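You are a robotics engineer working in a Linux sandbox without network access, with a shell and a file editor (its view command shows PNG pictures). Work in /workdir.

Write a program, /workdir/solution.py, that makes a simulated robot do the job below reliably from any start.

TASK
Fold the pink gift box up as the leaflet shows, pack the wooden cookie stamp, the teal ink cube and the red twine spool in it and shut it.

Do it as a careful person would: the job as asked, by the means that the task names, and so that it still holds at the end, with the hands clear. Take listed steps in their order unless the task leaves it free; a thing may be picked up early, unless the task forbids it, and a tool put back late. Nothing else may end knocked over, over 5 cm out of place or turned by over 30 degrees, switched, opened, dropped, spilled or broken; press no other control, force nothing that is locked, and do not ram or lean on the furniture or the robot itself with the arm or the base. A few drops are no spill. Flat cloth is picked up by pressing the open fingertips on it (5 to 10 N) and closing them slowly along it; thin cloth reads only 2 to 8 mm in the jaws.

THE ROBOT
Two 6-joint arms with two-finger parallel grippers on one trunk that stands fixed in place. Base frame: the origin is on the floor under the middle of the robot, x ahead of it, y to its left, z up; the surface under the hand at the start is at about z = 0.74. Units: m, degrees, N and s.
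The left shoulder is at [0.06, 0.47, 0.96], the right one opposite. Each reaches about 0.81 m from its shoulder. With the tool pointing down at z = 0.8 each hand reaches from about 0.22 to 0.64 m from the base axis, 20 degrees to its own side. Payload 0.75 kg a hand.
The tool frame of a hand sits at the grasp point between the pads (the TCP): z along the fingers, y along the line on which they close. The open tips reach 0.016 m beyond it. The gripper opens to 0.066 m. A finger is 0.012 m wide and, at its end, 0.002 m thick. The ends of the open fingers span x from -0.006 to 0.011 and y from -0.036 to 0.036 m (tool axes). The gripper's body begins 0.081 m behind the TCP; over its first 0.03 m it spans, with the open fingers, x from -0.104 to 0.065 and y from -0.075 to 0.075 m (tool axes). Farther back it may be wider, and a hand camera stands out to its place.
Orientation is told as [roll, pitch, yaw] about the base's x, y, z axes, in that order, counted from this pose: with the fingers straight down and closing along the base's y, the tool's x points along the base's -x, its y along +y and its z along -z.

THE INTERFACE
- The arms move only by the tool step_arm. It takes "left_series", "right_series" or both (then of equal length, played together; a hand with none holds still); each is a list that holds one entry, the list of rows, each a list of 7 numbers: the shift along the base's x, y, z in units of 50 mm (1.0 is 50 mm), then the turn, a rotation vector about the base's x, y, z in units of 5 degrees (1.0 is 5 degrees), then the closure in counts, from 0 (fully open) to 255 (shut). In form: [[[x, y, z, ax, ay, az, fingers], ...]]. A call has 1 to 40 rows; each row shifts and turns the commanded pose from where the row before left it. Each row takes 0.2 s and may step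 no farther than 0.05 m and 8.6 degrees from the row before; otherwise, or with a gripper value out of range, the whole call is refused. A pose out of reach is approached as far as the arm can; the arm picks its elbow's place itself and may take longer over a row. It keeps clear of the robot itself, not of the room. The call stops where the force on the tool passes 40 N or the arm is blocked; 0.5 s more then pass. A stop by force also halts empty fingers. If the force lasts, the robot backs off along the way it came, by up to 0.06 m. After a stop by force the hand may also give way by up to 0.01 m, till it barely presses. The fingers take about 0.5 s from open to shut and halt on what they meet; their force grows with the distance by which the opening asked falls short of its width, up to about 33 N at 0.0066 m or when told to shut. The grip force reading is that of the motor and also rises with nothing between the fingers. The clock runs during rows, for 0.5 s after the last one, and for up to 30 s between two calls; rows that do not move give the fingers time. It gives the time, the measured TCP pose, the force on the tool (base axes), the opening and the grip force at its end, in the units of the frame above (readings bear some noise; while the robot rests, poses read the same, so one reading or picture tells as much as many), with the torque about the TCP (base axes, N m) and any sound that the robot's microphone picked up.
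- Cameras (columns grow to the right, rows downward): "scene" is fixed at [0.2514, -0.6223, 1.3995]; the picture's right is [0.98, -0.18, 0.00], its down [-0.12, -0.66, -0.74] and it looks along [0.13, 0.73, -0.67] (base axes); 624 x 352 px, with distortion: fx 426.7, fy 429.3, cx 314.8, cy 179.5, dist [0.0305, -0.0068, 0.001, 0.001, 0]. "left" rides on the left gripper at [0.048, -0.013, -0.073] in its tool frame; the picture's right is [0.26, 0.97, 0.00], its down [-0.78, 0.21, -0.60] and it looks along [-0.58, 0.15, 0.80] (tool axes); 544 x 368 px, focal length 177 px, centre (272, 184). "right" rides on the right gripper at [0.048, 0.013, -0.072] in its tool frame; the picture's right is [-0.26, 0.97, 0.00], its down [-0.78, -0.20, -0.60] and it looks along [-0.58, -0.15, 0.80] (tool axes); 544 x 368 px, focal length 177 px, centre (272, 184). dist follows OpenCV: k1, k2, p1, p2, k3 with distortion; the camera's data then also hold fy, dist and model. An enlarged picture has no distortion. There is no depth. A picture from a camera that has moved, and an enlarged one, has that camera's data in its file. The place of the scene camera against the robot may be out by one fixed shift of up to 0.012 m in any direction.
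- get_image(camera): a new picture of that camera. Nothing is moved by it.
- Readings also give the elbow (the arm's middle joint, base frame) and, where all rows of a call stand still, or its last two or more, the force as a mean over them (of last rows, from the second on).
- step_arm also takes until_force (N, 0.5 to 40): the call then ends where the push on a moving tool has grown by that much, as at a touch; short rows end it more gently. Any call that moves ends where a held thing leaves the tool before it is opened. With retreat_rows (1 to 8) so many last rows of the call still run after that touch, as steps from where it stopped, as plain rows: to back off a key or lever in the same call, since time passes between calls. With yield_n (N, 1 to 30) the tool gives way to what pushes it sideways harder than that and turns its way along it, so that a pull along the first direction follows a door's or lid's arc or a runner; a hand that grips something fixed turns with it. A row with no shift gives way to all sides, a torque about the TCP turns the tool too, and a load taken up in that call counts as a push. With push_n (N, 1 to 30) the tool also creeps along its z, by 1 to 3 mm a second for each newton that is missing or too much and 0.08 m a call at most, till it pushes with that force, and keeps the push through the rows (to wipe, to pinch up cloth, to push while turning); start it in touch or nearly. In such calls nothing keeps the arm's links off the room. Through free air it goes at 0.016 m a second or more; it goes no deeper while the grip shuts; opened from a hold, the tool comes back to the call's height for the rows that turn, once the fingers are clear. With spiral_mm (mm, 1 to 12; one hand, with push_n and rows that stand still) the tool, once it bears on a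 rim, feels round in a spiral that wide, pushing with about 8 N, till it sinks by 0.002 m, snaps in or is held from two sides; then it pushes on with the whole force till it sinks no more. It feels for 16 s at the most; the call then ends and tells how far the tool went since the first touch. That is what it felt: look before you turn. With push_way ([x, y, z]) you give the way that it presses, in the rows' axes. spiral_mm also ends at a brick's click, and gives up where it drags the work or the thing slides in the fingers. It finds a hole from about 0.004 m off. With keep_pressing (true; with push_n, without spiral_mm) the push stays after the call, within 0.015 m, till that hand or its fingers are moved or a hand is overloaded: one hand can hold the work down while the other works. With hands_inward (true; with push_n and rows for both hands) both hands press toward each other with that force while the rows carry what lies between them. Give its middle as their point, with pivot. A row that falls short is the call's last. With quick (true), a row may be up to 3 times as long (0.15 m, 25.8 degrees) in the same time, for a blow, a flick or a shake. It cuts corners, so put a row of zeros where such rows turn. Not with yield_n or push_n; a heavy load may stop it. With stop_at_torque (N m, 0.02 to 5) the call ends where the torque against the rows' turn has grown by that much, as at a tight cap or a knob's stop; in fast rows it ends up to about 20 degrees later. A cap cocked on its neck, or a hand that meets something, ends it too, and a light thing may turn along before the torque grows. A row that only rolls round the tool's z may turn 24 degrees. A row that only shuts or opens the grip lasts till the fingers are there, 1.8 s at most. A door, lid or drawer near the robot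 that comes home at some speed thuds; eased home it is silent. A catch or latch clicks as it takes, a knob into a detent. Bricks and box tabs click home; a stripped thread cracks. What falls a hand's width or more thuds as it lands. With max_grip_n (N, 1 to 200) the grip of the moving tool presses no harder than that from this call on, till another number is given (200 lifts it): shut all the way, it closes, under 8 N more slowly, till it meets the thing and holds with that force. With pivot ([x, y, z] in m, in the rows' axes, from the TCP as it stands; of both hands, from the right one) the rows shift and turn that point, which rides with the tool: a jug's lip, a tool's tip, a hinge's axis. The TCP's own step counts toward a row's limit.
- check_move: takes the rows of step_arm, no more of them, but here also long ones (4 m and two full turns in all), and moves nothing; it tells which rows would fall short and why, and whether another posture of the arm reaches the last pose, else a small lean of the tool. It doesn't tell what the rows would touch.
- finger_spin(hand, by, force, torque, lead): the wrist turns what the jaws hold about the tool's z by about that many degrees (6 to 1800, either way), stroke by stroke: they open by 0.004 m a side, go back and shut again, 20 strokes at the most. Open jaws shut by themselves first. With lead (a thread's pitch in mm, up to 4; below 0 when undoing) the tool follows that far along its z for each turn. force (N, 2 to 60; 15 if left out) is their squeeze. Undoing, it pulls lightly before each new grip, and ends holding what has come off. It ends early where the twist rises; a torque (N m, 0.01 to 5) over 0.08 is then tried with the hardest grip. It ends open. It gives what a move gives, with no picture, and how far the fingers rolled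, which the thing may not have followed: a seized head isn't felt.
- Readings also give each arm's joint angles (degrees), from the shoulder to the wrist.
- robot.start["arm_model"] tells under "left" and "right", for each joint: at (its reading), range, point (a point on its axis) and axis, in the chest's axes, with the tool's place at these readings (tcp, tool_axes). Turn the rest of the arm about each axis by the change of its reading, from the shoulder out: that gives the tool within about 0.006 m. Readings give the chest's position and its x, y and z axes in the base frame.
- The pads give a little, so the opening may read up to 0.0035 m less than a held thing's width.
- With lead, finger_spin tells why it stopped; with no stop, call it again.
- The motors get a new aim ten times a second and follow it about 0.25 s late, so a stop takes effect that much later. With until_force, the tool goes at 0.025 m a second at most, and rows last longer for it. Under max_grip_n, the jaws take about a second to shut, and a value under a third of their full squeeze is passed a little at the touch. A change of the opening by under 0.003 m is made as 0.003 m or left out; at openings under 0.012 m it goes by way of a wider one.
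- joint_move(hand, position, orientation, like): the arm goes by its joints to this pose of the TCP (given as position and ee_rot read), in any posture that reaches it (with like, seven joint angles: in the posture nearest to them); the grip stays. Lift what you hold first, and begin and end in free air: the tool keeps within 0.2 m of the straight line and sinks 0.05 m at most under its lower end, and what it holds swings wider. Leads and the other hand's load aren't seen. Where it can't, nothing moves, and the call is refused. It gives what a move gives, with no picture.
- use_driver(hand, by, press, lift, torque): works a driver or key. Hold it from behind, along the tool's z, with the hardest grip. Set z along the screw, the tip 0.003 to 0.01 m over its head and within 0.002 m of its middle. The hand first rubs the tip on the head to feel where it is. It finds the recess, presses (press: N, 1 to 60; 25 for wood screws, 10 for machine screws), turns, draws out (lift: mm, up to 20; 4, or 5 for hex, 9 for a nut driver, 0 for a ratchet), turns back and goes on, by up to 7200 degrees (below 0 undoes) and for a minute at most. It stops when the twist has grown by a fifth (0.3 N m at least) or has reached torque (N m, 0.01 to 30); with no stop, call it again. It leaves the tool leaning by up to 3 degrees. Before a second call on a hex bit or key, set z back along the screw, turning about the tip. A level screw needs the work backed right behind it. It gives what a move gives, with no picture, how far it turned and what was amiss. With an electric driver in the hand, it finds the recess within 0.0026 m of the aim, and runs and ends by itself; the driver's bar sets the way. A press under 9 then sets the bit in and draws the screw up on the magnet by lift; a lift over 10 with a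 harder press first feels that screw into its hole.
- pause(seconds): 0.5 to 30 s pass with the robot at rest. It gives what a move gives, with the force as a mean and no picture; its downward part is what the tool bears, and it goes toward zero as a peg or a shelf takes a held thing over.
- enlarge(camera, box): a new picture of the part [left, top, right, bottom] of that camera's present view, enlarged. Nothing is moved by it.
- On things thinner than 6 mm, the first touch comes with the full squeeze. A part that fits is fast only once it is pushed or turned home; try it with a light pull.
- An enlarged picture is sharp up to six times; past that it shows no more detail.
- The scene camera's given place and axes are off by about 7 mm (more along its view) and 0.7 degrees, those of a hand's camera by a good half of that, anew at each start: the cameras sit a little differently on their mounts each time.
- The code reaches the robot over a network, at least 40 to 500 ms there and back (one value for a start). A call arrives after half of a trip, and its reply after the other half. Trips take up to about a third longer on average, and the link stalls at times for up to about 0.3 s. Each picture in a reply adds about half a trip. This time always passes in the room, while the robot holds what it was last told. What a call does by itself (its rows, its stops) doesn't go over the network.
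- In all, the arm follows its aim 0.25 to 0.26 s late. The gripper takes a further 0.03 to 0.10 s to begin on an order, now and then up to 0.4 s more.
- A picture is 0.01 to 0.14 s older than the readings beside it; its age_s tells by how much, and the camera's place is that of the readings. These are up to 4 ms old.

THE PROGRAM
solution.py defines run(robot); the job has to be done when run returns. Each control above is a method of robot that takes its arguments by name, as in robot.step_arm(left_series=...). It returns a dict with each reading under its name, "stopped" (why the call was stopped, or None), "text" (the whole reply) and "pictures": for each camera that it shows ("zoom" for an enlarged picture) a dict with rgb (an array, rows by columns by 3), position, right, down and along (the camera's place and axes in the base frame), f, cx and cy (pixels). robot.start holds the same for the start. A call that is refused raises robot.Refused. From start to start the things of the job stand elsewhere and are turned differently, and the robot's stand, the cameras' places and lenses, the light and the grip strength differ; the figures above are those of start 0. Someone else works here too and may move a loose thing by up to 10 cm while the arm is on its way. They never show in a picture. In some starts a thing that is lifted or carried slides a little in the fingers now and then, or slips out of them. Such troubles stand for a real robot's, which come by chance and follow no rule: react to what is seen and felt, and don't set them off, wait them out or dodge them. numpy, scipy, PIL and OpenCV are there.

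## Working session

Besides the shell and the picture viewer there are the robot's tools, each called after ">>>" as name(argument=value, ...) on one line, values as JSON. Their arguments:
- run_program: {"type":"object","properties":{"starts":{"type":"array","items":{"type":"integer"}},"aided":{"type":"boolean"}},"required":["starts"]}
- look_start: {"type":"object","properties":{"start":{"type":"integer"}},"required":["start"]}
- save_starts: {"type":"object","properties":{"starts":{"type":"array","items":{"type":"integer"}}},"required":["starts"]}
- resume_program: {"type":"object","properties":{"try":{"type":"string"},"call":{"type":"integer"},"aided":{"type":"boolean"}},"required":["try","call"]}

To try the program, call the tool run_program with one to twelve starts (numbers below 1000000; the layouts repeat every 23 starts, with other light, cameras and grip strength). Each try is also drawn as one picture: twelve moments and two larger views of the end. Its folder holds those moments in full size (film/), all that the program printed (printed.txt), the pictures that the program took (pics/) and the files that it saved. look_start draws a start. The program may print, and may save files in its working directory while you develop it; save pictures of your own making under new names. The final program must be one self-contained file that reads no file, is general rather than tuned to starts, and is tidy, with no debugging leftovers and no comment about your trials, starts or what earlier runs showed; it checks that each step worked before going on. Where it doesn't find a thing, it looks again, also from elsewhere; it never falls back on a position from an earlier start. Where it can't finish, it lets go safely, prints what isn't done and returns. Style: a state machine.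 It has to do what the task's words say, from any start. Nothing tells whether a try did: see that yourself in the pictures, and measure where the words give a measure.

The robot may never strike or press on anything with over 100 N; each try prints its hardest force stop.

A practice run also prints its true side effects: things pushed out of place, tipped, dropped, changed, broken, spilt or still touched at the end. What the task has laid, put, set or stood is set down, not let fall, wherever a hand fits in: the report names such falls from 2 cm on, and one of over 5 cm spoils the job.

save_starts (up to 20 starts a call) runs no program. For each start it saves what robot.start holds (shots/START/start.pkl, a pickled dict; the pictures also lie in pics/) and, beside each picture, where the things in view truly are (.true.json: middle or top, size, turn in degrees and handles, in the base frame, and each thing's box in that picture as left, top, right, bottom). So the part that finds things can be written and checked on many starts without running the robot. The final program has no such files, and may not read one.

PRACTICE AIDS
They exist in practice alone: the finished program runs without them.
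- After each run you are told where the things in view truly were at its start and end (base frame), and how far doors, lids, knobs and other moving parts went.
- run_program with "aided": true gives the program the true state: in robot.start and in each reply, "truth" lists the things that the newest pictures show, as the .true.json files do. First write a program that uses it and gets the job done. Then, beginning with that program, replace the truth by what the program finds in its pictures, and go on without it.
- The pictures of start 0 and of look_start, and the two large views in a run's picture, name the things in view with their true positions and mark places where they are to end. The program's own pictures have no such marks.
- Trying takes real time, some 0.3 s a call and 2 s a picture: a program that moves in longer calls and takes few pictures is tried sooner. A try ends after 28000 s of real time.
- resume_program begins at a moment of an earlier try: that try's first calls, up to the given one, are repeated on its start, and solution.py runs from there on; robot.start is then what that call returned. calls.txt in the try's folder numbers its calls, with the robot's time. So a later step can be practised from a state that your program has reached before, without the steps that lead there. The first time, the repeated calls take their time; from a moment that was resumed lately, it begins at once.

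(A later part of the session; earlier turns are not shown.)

View /workdir/tmp/a.png

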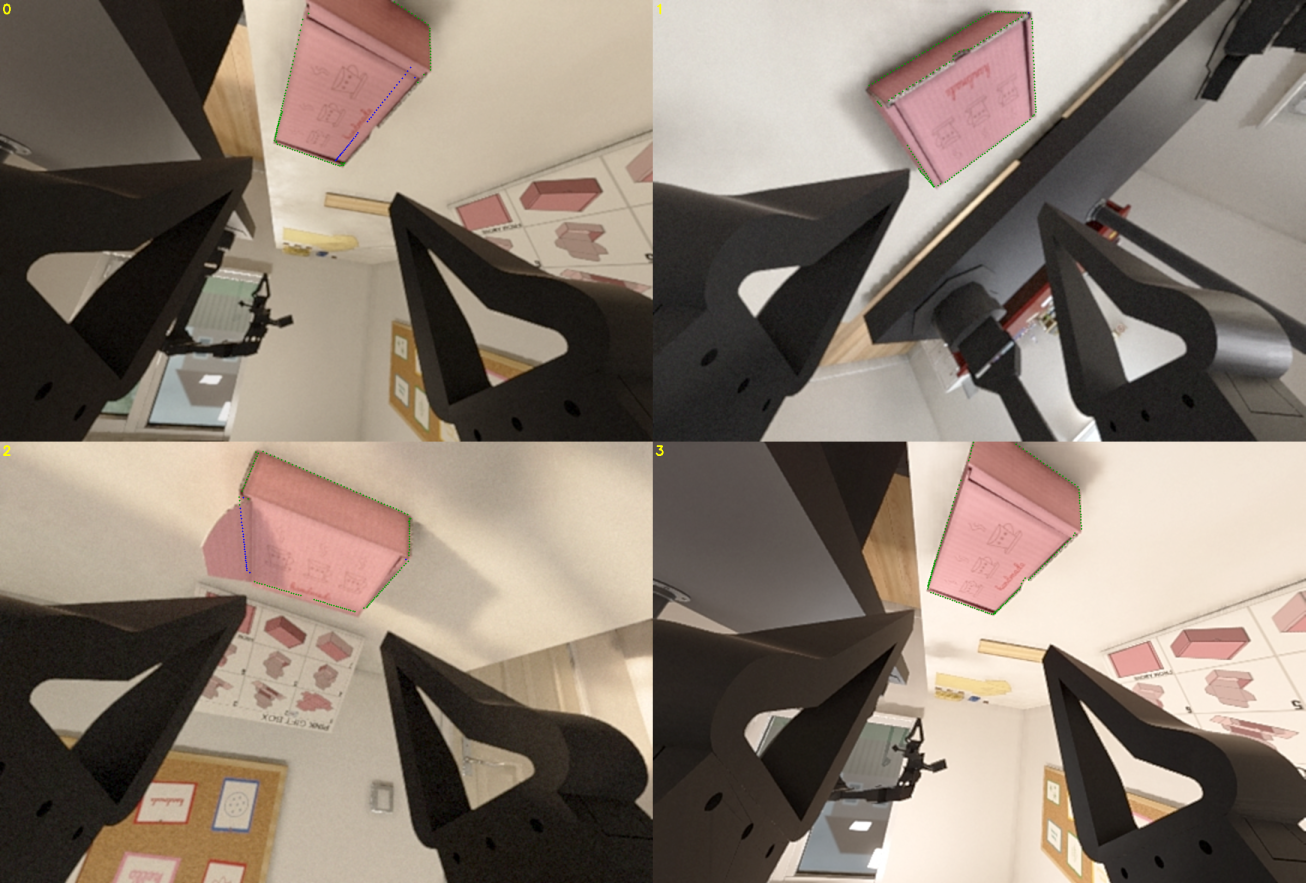

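```bash
cd /workdir; ls -la src dev; cat solution.py
```

```text
dev:
total 268
drwxr-xr-x  3 agent agent  4096 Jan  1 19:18 .
drwxr-xr-x 11 agent agent  4096 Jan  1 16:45 ..
drwxr-xr-x  2 agent agent  4096 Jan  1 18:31 __pycache__
-rw-r--r--  1 agent agent   886 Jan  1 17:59 ang.py
-rw-r--r--  1 agent agent   591 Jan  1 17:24 at.py
-rw-r--r--  1 agent agent   970 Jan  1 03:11 bench.py
-rwxr-xr-x  1 agent agent   238 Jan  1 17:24 build.sh
-rw-r--r--  1 agent agent   721 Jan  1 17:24 calls.py
-rw-r--r--  1 agent agent  1025 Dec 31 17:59 centres.pkl
-rw-r--r--  1 agent agent   873 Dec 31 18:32 contact.py
-rw-r--r--  1 agent agent  5551 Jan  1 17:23 dj.py
-rw-r--r--  1 agent agent   785 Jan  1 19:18 doubts.py
-rw-r--r--  1 agent agent  2805 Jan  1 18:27 dry.py
-rw-r--r--  1 agent agent 11767 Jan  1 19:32 dv.py
-rw-r--r--  1 agent agent  1102 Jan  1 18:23 edge.py
-rw-r--r--  1 agent agent   808 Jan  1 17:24 errs.py
-rw-r--r--  1 agent agent  1831 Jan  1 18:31 faults.py
-rw-r--r--  1 agent agent  5138 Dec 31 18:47 geo.py
-rw-r--r--  1 agent agent   929 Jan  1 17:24 hist.py
-rw-r--r--  1 agent agent  1434 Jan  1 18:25 itemeval.py
-rw-r--r--  1 agent agent  4665 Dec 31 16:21 lab.py
-rw-r--r--  1 agent agent   667 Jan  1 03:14 lag.py
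-rw-r--r--  1 agent agent 74692 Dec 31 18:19 layouts.pkl
-rw-r--r--  1 agent agent   881 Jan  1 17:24 moves.py
-rw-r--r--  1 agent agent  1262 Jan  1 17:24 ot.py
-rw-r--r--  1 agent agent   801 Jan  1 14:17 oteval.py
-rw-r--r--  1 agent agent   747 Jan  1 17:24 parts.py
-rw-r--r--  1 agent agent   796 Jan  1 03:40 relay.py
-rw-r--r--  1 agent agent  1138 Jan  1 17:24 rolls.py
-rw-r--r--  1 agent agent  1628 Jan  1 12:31 rollx.py
-rw-r--r--  1 agent agent  1167 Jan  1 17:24 rowchk.py
-rwxr-xr-x  1 agent agent   519 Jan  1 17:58 seq.sh
-rw-r--r--  1 agent agent   475 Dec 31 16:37 show.py
-rw-r--r--  1 agent agent  2361 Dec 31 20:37 stations.py
-rw-r--r--  1 agent agent   102 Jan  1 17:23 stub.py
-rw-r--r--  1 agent agent   329 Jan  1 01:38 sub.py
-rw-r--r--  1 agent agent  1564 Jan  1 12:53 tabplot.py
-rw-r--r--  1 agent agent  1175 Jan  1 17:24 tabs.py
-rw-r--r--  1 agent agent  1254 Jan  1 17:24 tip.py
-rw-r--r--  1 agent agent  1285 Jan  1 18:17 topv.py
-rw-r--r--  1 agent agent  3362 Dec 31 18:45 trays.pkl
-rw-r--r--  1 agent agent  2861 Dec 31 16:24 vis0.py
-rw-r--r--  1 agent agent  1704 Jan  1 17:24 vt.py
-rw-r--r--  1 agent agent   744 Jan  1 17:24 wingchk.py

src:
total 128
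drwxr-xr-x  2 agent agent  4096 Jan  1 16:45 .
drwxr-xr-x 11 agent agent  4096 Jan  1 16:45 ..
-rw-r--r--  1 agent agent  2430 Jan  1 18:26 a_geometry.py
-rw-r--r--  1 agent agent  8414 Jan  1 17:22 b_arm.py
-rw-r--r--  1 agent agent  6418 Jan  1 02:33 c_blank.py
-rw-r--r--  1 agent agent 15603 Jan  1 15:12 d_vision.py
-rw-r--r--  1 agent agent  5389 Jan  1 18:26 d_witems.py
-rw-r--r--  1 agent agent 14700 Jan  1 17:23 e_motion.py
-rw-r--r--  1 agent agent 30524 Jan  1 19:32 f_moves.py
-rw-r--r--  1 agent agent 24321 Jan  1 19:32 g_job.py
import sys,os; sys.path.insert(0,'/workdir/dev')
from dj import *
import faults as F
def run(robot):
    s=int(os.getcwd().split('start')[-1])
    if s in(25,34): F.tuck()
    if s==25: F.wing(0)
    if s==30: F.wing(7); F.drop(2,.55)
    if s==36: F.drop(3,.5); F.drop(7,.3); F.lost_carry(1)
    if s==38: F.wing(11); F.drop(4,.75)
    if s==39: F.hold('push_ear',2)
    if s==42: F.lost_carry(2); F.drop(6,.6)
    if s==34: F.drop(1,.3)
    play(robot,quiet=True)
```

```bash
cd /workdir; cat src/g_job.py
```

```text
def station(x, y, yaw):
    return np.array([x, y, np.radians(yaw)])


BACK_STATION = station(0.295, 0.24, -3)
BACK_MARGIN = 0.078                        # it lies at least so far from the table's edge
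FRONT_STATION = station(0.352, 0.245, -62)
EAR_STATIONS = {"left": station(0.368, 0.245, -32), "right": station(0.375, 0.22, -188)}
ROLL_STATIONS = {"left": FRONT_STATION, "right": EAR_STATIONS["right"]}
WING_SPOT = np.array([0.465, 0.35])        # where the left hand can work on the wing at any turn of the blank
BACK_ANGLE = 86.3
SWAYING = ("front", "back", "lid")         # creases that change without being worked on
FAR_EDGE = 0.605                           # the leaflet stands beyond this
RELAYS = [(0.26, -0.04), (0.3, -0.04), (0.26, -0.005), (0.3, -0.005), (0.35, -0.005),
          (0.27, 0.035), (0.31, 0.035), (0.35, 0.035), (0.4, 0.035)]
SEARCH_FOCI = [("right", 0.4, -0.2), ("right", 0.52, -0.14), ("left", 0.36, 0.03), ("left", 0.42, 0.2),
               ("right", 0.35, -0.36), ("left", 0.4, 0.38), ("right", 0.55, -0.3), ("left", 0.24, 0.2)]


class Job:
    """The state machine: each state does one step, checks it and names the state to follow."""

    TRIES = 5

    def __init__(self, robot):
        self.body = Body(robot)
        self.carton = None
        self.edge = None                       # where the table begins
        self.lenses = {}                       # for each hand a view that is blind only where its fingers are
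        self.fit = 0                           # how well the last look bore the box out
        self.hold = None                       # the right hand's grip on the lid
        self.wing_holds = {}                   # for each hand that pinches a wing, its course
        self.side = "left"                     # the side that is being folded
        self.clicks = 0                        # how many were heard before that side
        self.places = {}                       # frames of the tops of the items outside the box
        self.unpacked = list(ITEMS)
        self.visits = Counter()

    def run(self, state=None):
        state = state or self.find_box
        while state:
            state = self.step(state)

    def step(self, state):
        self.stage = (state.__name__, self.side, len(self.unpacked))
        self.visits[self.stage] += 1
        if self.visits[self.stage] > self.TRIES * (3 if state == self.next_item else 1):
            return self.give_up(state)
        try:
            if self.hold and self.hold.arm.gap < 0.001:
                self.let_go()
            return state()
        except Exception as trouble:
            print(f"{state.__name__}: {trouble}")
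            self.recover(trouble)
            return self.next_item if state in (self.fetch_item, self.stow_item) else state

    @property
    def attempt(self):
        """How often the present state has been tried before."""
        return self.visits[self.stage] - 1

    @property
    def back_station(self):
        return np.r_[max(BACK_STATION[0], self.edge + BACK_MARGIN), BACK_STATION[1:]]

    # Seeing

    def observe(self, changes=None, place=None, arm=None):
        """Measure the box. Changes give, for each crease that was worked on, its likely, least and greatest angle."""
        arm, changes = arm or self.body.left, changes or {}
        expected = self.carton.bent({name: angles[0] for name, angles in changes.items()})
        self.carton = expected = expected if place is None else expected.moved(place)
        doubts, views = {name: angles[1:] for name, angles in changes.items() if angles[1:]}, []
        for pose in self.vantages(arm, expected, list(doubts)):
            views.append(self.body.look_from(arm, pose, self.carton))
            self.fit, seen = track(views, expected, doubts)
            self.carton = expected.moved(seen.place).bent({name: seen.angles[name] for name in (*changes, *SWAYING)})
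            if self.fit > 0.7 and all(abs(seen.angles[name] - expected.angles[name]) < 25
                                      and agreement(views, seen, [name])[0] > 0.6 for name in doubts if name in seen.shown):
                break
        if self.fit < 0.35:
            self.carton = expected
            raise Trouble("the box is not to be seen")
        return self.carton.angles

    def vantages(self, arm, carton, names):
        """Three poses, well apart, from which a hand sees the box and the named creases best."""
        middles = [apply(carton.flap(name), [0.03, 0, 0]) for name in names]
        focus = np.mean([apply(carton.base, [0, 0, 0.03])] * max(len(names), 1) + middles, 0)
        lens = self.lenses[arm]
        options = list(self.body.lookouts(arm, carton, [focus], (14, 36), [0.215]))
        if len(options) < 6:
            options += self.body.lookouts(arm, carton, [focus], (25, 48, 60), [0.26])
        rated = sorted(options, key=lambda option: np.log(vagueness(lens, lens.riding(option[0]), carton, names))
                       + 0.4 * np.abs(option[1] - arm.aim).max())
        chosen = []
        for pose, _ in rated:
            if all(apart(pose, other)[0] > 0.08 for other in chosen):
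                chosen.append(pose)
        return chosen[:3]

    def overview(self, side, x, y, span=0.15):
        """A hand's view that shows as much as may be of the table around a point."""
        def shortfall(option):
            pose, q = option
            hidden = 1 - lens.shows(lens.project(area, lens.riding(pose))).mean()
            return 4 * hidden + pose[2, 2] + 2 * pose[2, 3] + 0.1 * np.abs(q - arm.aim).max()

        arm = self.body.arms[side]
        lens, steps = self.lenses[arm], np.linspace(-span, span, 7)
        area = np.array(list(product(x + steps, y + steps, [TABLE])))
        options = self.body.lookouts(arm, self.carton, [[x, y, TABLE]], (8, 24, 40), (0.2, 0.29))
        return self.body.look_from(arm, min(options, key=shortfall)[0], self.carton)

    def spot(self, view, item, centre, span, least=0.55):
        """Note where a view shows an item, if it does."""
        score, place = spot_item(view, item, np.array([*centre[:2], TABLE + ITEM_HEIGHT + 0.002]), span)
        if score > least:
            self.places[item] = place
        return score > least

    def seek(self, items):
        """Look over the table till some items are found; gives the last view."""
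        for side, x, y in SEARCH_FOCI:
            view = self.overview(side, x, y)
            items = [item for item in items if not self.spot(view, item, (x, y), 240)]
            self.fence()
            if not items:
                return view
            self.body.park(self.body.arms[side], self.carton)
        raise Trouble(f"the {items[0].name} is not to be seen")

    def fence(self, but=None):
        """Keep the arms clear of the items on the table."""
        self.body.blocks = [(place, np.array([0.022, 0.022, 0.003])) for item, place in self.places.items() if item != but]

    # Holding and moving the box

    def bring(self, place):
        """See that the box, with its lid up, stands at a station."""
        for _ in range(3):
            off = np.abs(self.carton.place - place)
            if off[:2].max() < 0.022 and off[2] < np.radians(7):
                break
            if self.hold and off[2] < np.radians(45):
                self.hold.shift(self.carton.place, place, 12)
            else:
                self.let_go()
                with self.handwork():
                    carry(self.body, self.carton, [place])
            self.observe({"back": (self.carton.angles["back"], 50, 100)} if not self.hold else {}, place)

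    def take_lid(self, force, height=48):
        """The right hand grips the lid over the wing that faces it."""
        if not self.hold:
            side = "left" if self.side == "right" else "right"
            self.hold = grip_lid(self.body, self.carton, side, force, height)
            self.body.wary = False
            if not 0.001 < self.body.right.gap < 0.006:
                self.let_go()
                raise Trouble("the right hand has missed the lid")
            return True

    def square_back(self):
        """Stand the back wall just short of upright: else its ears, or its own edge, get in the way of a side."""
        aim = BACK_ANGLE + np.where(self.carton.angles["back"] < BACK_ANGLE, 3, -1)
        for _ in range(4):
            if self.side == "right" or abs(self.carton.angles["back"] - BACK_ANGLE) < 2.3:
                break
            pull_upright(self.hold, self.carton, aim)
            aim += BACK_ANGLE - self.observe({"back": (BACK_ANGLE, 70, 100), "lid": (3,)})["back"]

    def let_go(self, park=True):
        if self.hold:
            hold, self.hold = self.hold, None
            hold.let_go(0.1)
            self.body.wary = not self.wing_holds
            if park:
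                self.body.park(self.body.right, self.carton)

    def clear_hand(self, arm):
        """Open a hand and draw it back."""
        self.body.press(arm, 0 * Z)
        self.body.squeeze(arm, min(arm.gap + 0.025, OPEN_GAP), 3)
        self.body.move(arm, [raised(backed(arm.target, 0.04), 0.02)], 0.06)

    def free_hands(self):
        for arm in self.body.arms.values():
            if arm not in self.wing_holds and not (self.hold and arm is self.hold.arm):
                self.clear_hand(arm)

    @contextmanager
    def handwork(self):
        """Trouble at the work frees the hands; the state's own check then tells how far the work has got."""
        try:
            yield
        except Moved:
            raise
        except Trouble as trouble:
            print(f"{self.stage[0]}: {trouble}")
            self.free_hands()

    def recover(self, trouble):
        """Free the working hands and measure the box anew."""
        try:
            if not isinstance(trouble, Moved):
                self.free_hands()
            if len(self.lenses) == 2:
                arm = self.body.right if self.body.left in self.wing_holds else self.body.left
                self.observe(arm=arm)
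        except Exception as further:
            print(f"recovering: {further}")

    def give_up(self, state):
        for arm in self.body.arms.values():
            try:
                self.clear_hand(arm)
                self.body.park(arm, self.carton)
            except Exception as trouble:
                print(f"letting go: {trouble}")
        print(f"Not done: the step {state.__name__} and those after it.")

    # States

    def find_box(self):
        views = [self.body.look(camera) for camera in ("scene", *SIDES)]
        carton = sweep(views, Carton((0.38, 0.12, 0)), PANELS, 0.3, 180, 0.03)
        self.carton = sweep(views, carton, PANELS, 0.05, 12, 0.01)
        return self.calibrate

    def calibrate(self):
        """Both hands look at the flat blank from many sides, which tells where hands and cameras truly are."""
        body, found, taken = self.body, [], []
        for arm in (body.right, body.left):
            body.park(body.other(arm), self.carton)
            foci = apply(self.carton.base, np.array([(0, 130, 0), (-30, 60, 0), (130, 70, 0)]) * [MM, sign_of(arm.side) * MM, 0])
            options = list(body.lookouts(arm, self.carton, foci, (8, 28, 45), (0.1, 0.17)))
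            views = [body.look_from(arm, pose, self.carton) for pose in spread_out(options, arm.aim, 7)]
            found += [rims for view in views if (rims := lock_on(view, self.carton))]
            self.lenses[arm] = copy(views[0])
            self.lenses[arm].blind = np.minimum.reduce([view.blind for view in views])
            taken += views
        place, misfit = calibrate([body.left, body.right], found, self.carton.place)
        if misfit > 0.45 or min(sum(rims.view.arm is arm for rims in found) for arm in self.lenses) < 5:
            self.lenses.clear()
            return self.find_box
        for view in (*taken, *self.lenses.values()):
            view.pose = view.corrected(view.arm.offset, view.arm.mount)
        self.carton, self.edge = Carton(place), table_edge(taken)
        return self.find_items

    def find_items(self):
        self.seek(ITEMS)
        self.body.park(self.body.right, self.carton)
        return self.lay_out

    def lay_out(self):
        """Drag the blank till its left wing is in easy reach."""
        body, carton = self.body, self.carton
        way = WING_SPOT - apply(carton.base, [0.18, 0.106, 0])[:2]
        ahead = FAR_EDGE - apply(carton.base, np.c_[OUTLINE, 0 * OUTLINE[:, 0]])[:, 0].max()
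        way[0] = np.clip(way[0], min(self.edge + BACK_MARGIN - carton.place[0], 0), max(ahead, 0))
        costs = []
        for courses in (pinch_courses(carton, "left wing", 54.5, -11, 40), wing_courses(carton, self.back_station)):
            body.choose(body.left, courses, carton, PANELS, 4)
            costs.append(body.cost)
        if max(costs) < 0.25 or np.linalg.norm(way) < 0.02:
            return self.crease_wing
        place = carton.place + [*way, 0]
        with self.handwork():
            drag(body, carton, [place])
        self.observe(place=place)
        return self.lay_out

    def crease_wing(self):
        with self.handwork():
            pinch_up(self.body, self.carton, "left wing", 54.5, -11, 40)
        angles = self.observe({"left wing": (20, 0, 40)})
        return self.raise_back if angles["left wing"] > 14 else self.lay_out

    def raise_back(self):
        course = grip_wing(self.body, self.carton, self.back_station)
        if course:
            self.carton = Carton(self.back_station, {"back": 76})
            with self.handwork():
                raise_back_wall(self.body, course, self.back_station)
            self.body.park(self.body.right, self.carton)
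        angles = self.observe({"back": (self.carton.angles["back"], 0, 100), "left wing": (0 if course else 20, -10, 40)})
        if angles["back"] > 62 - 6 * self.attempt:
            return self.crease_front
        return self.raise_back if angles["back"] > 12 else self.crease_wing

    def crease_front(self):
        self.let_go()
        self.bring(FRONT_STATION)
        rest = self.carton.angles["front"]
        with self.handwork():
            pinch_up(self.body, self.carton, "front", 62.7, -15, 24 if rest < 5 else 34)
        angles = self.observe({"front": (rest + 10, 0, 45), "back": (self.carton.angles["back"], 50, 90)})
        return self.erect_front if angles["front"] > 15 else self.crease_front

    def erect_front(self):
        if self.take_lid(16):
            self.observe({"back": (self.carton.angles["back"], 50, 90)})
        with self.handwork():
            erect_front_wall(self.body, self.carton)
        front = self.observe({"front": (63, 0, 90)})["front"]
        return self.set_front if front > 45 else self.erect_front if front > 12 else self.crease_front

    def set_front(self):
        self.take_lid(16)
        with self.handwork():
            push_front_wall(self.body, self.carton, 155 + 3 * self.attempt)
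        ears = {side + " front ear": (-30, -60, 0) for side in SIDES}
        if self.observe({"front": (90, 50, 110)} | ears)["front"] < 86:
            return self.set_front
        return self.fold_back_ear

    def fold_ear(self, end):
        """Tells whether the ear stays in."""
        self.bring(EAR_STATIONS[self.side])
        self.take_lid(12)
        self.square_back()
        name = f"{self.side} {end} ear"
        with self.handwork():
            push_ear(self.body, self.body.left, self.carton, self.side, end, 156 + 4 * min(self.attempt, 2))
        return self.observe({name: (85, -45, 105)})[name] > 72

    def fold_back_ear(self):
        return self.fold_front_ear if self.fold_ear("back") else self.fold_back_ear

    def fold_front_ear(self):
        return self.curl_side if self.fold_ear("front") else self.fold_front_ear

    def curl_side(self):
        self.take_lid(12)
        with self.handwork():
            curl_side(self.body, self.hold, self.carton, self.side)
        outer, top, inner = side_panels_of(self.side)[:3]
        angles = self.observe({outer: (50, 0, 80), top: (22, 0, 50), inner: (0, -15, 30)})
        return self.square_walls if angles[outer] > 35 and angles[top] + angles[inner] > 8 else self.curl_side

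    def square_walls(self):
        """Stand the front and the back wall upright, or their ears would stick up into the fold of the side."""
        self.bring(ROLL_STATIONS[self.side])
        self.take_lid(12)
        self.square_back()
        if self.carton.angles["front"] < 85:
            push_front_wall(self.body, self.carton, 97 + 5 * self.attempt)
            self.observe({"front": (88, 70, 100)})
            return self.square_walls if self.attempt < 2 else self.roll_side
        return self.roll_side

    def roll_side(self):
        outer, top, inner, *ears = side_panels_of(self.side)
        if self.body.clicks == self.clicks:
            with self.handwork():
                roll_side(self.body, self.carton, self.side)
        if self.body.clicks == self.clicks:
            self.observe({outer: (60, 20, 95), top: (50, 0, 100), inner: (45, -10, 110)})
            return self.square_walls
        rolled = {outer: (90,), top: (85,), inner: (95,), "front": (90,), "back": (90,)} | {ear: (90,) for ear in ears}
        self.observe(rolled)
        self.let_go()
        if self.side == "right":
            return self.next_item
        self.side, self.clicks = "right", self.body.clicks
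        self.observe()
        return self.fold_back_ear

    def next_item(self):
        """Decide what the first unpacked item needs."""
        if not self.unpacked:
            return self.crease_tuck
        item = self.unpacked[0]
        if item not in self.places:
            self.seek([item])
        if self.inside(self.places[item]):
            self.places.pop(self.unpacked.pop(0))
            return self.next_item
        self.fence(item)
        fetched = self.visits["fetch_item", self.side, len(self.unpacked)]
        return self.stow_item if self.stow_cost(item, self.places[item]) < 0.7 + 1.5 * fetched else self.fetch_item

    def stow_cost(self, item, place):
        self.body.choose(self.body.left, stow_courses(item, place, self.carton), self.carton)
        return self.body.cost

    def inside(self, place):
        return (np.abs(apply(inverse(self.carton.base), place[:3, 3])[:2]) < [0.045, 0.07]).all()

    def reach_item(self, arm, item, courses):
        """Hover over an item till a look bears out its place; gives the course, or None if it is gone."""
        for _ in range(3):
            before = self.places.pop(item)
            course = self.body.travel(arm, courses(before), self.carton)
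            view = self.body.look(arm.side)
            if not (self.spot(view, item, before[:3, 3], 130) or self.spot(view, item, before[:3, 3], 3, 0.28)):
                return None
            if apart(before, self.places[item])[0] < 0.012:
                return self.body.travel(arm, courses(self.places[item]), self.carton)

    def fetch_item(self):
        body, item = self.body, self.unpacked[0]
        body.park(body.left, self.carton)
        body.park(body.right, self.carton)
        spots = [spot for spot in RELAYS if spot[0] > self.edge + 0.04]
        relays = product(spots, range(-30, 60, 15 if item.width == item.size else 30))
        relays = sorted(relays, key=lambda relay: self.stow_cost(item, relayed(self.places[item], *relay)))
        view = self.overview("right", 0.33, 0, 0.1)
        relays = [(spot, spin) for spot, spin in relays if bare_table(view, spot)][:5]
        if not relays:
            raise Trouble("there is no free spot between the hands")
        course = self.reach_item(body.right, item, lambda place: fetch_courses(item, place, relays))
        if course:
            grasp = inverse(self.places.pop(item)) @ course.grip[0].pose
            if transfer(body, body.right, item, course):
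                self.places[item] = course.leave[0].pose @ inverse(grasp)
        body.park(body.right, self.carton)
        return self.next_item

    def stow_item(self):
        body, item = self.body, self.unpacked[0]
        self.observe()
        self.bring(ROLL_STATIONS["right"])
        course = self.reach_item(body.left, item, lambda place: stow_courses(item, place, self.carton))
        if course:
            del self.places[item]
            transfer(body, body.left, item, course)
            view = self.overview("left", *apply(self.carton.base, [-0.02, 0, 0])[:2], 0.06)
            self.spot(view, item, self.carton.place, 130)
            if track([view], self.carton, {})[0] < 0.6:
                self.observe()
        return self.next_item

    def crease_tuck(self):
        self.observe()
        self.bring(ROLL_STATIONS["right"])
        if self.take_lid(10, 92):
            self.observe()
        with self.handwork():
            bend_tuck(self.body, self.carton)
        return self.fold_right_wing if self.observe({"tuck": (60, 0, 100)})["tuck"] > 40 else self.crease_tuck

    def fold_wing(self, arm, side, force):
        """Pinch a wing flat and hold the box by it, in place of the other hand; tells whether that worked."""
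        name, other = side + " wing", self.body.other(arm)
        course, load = flatten_wing(self.body, arm, self.carton, side), other.push
        if 0.0045 < arm.gap < 0.011:
            self.body.press(other, 0 * Z)
            self.body.press(arm, -force * Z)
        if 0.0045 < arm.gap < 0.011:
            self.wing_holds[arm], self.carton = course, self.carton.bent({name: 172})
            return True
        self.body.press(arm, 0 * Z)
        self.body.press(other, load)
        self.body.go({arm: course.release + course.leave}, 0.06)
        self.observe({name: (-8 - 8 * self.attempt,)}, arm=arm)
        self.carton = self.carton.bent({name: min(self.carton.angles[name], -8 - 8 * self.attempt)})
        return False

    def release_wing(self, arm, side):
        course = self.wing_holds.pop(arm)
        self.body.press(arm, 0 * Z)
        self.body.go({arm: course.release + course.leave}, 0.06)
        self.carton = self.carton.bent({side + " wing": 104})

    def fold_right_wing(self):
        if not self.fold_wing(self.body.left, "right", 16):
            return self.fold_right_wing
        self.let_go(park=False)
        self.observe(arm=self.body.right)
        return self.fold_left_wing

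    def fold_left_wing(self):
        if not self.fold_wing(self.body.right, "left", 8):
            return self.fold_left_wing
        self.release_wing(self.body.left, "right")
        self.observe({"right wing": (104, 60, 120), "tuck": (self.carton.angles["tuck"], 30, 100)})
        return self.shut_lid

    def shut_lid(self):
        body = self.body
        course = grip_corner(body, self.carton)
        if body.left.gap < 0.015:
            raise Trouble("the left hand has missed the tuck")
        if self.wing_holds:
            self.release_wing(body.right, "left")
        self.carton = self.carton.bent({"lid": 90, "tuck": 90})
        with self.handwork():
            swing_lid_shut(body, course)
        body.park(body.right, self.carton)
        return self.check_lid

    def check_lid(self):
        if self.observe({"lid": (90, 0, 95)})["lid"] < 80:
            self.observe({"tuck": (65, 30, 115), "lid": (self.carton.angles["lid"], 0, 80)})
            return self.shut_lid
        if self.fit < 0.8 and not self.attempt:
            return self.check_lid
        self.body.park(self.body.left, self.carton)
        print("The box is packed and shut." if self.fit > 0.72 else "Not done: the lid is down, but the box does not look shut.")


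def spread_out(options, start, count):
    """Of some poses with their joint angles, so many that differ most, in an order that keeps the way short."""
    angles = np.array([q for _, q in options])
    weighted = angles * [2, 2, 2, 1, 1.3, 0.6]
    picks = [cdist([start], angles).argmin()]
    while len(picks) < count:
        picks.append(cdist(weighted[picks], weighted).min(0).argmax())
    order = picks[:1]
    while len(order) < len(set(picks)):
        order.append(min(set(picks) - set(order), key=lambda k: np.abs(angles[k] - angles[order[-1]]).max()))
    return [options[k][0] for k in order]


def run(robot):
    Job(robot).run()
```

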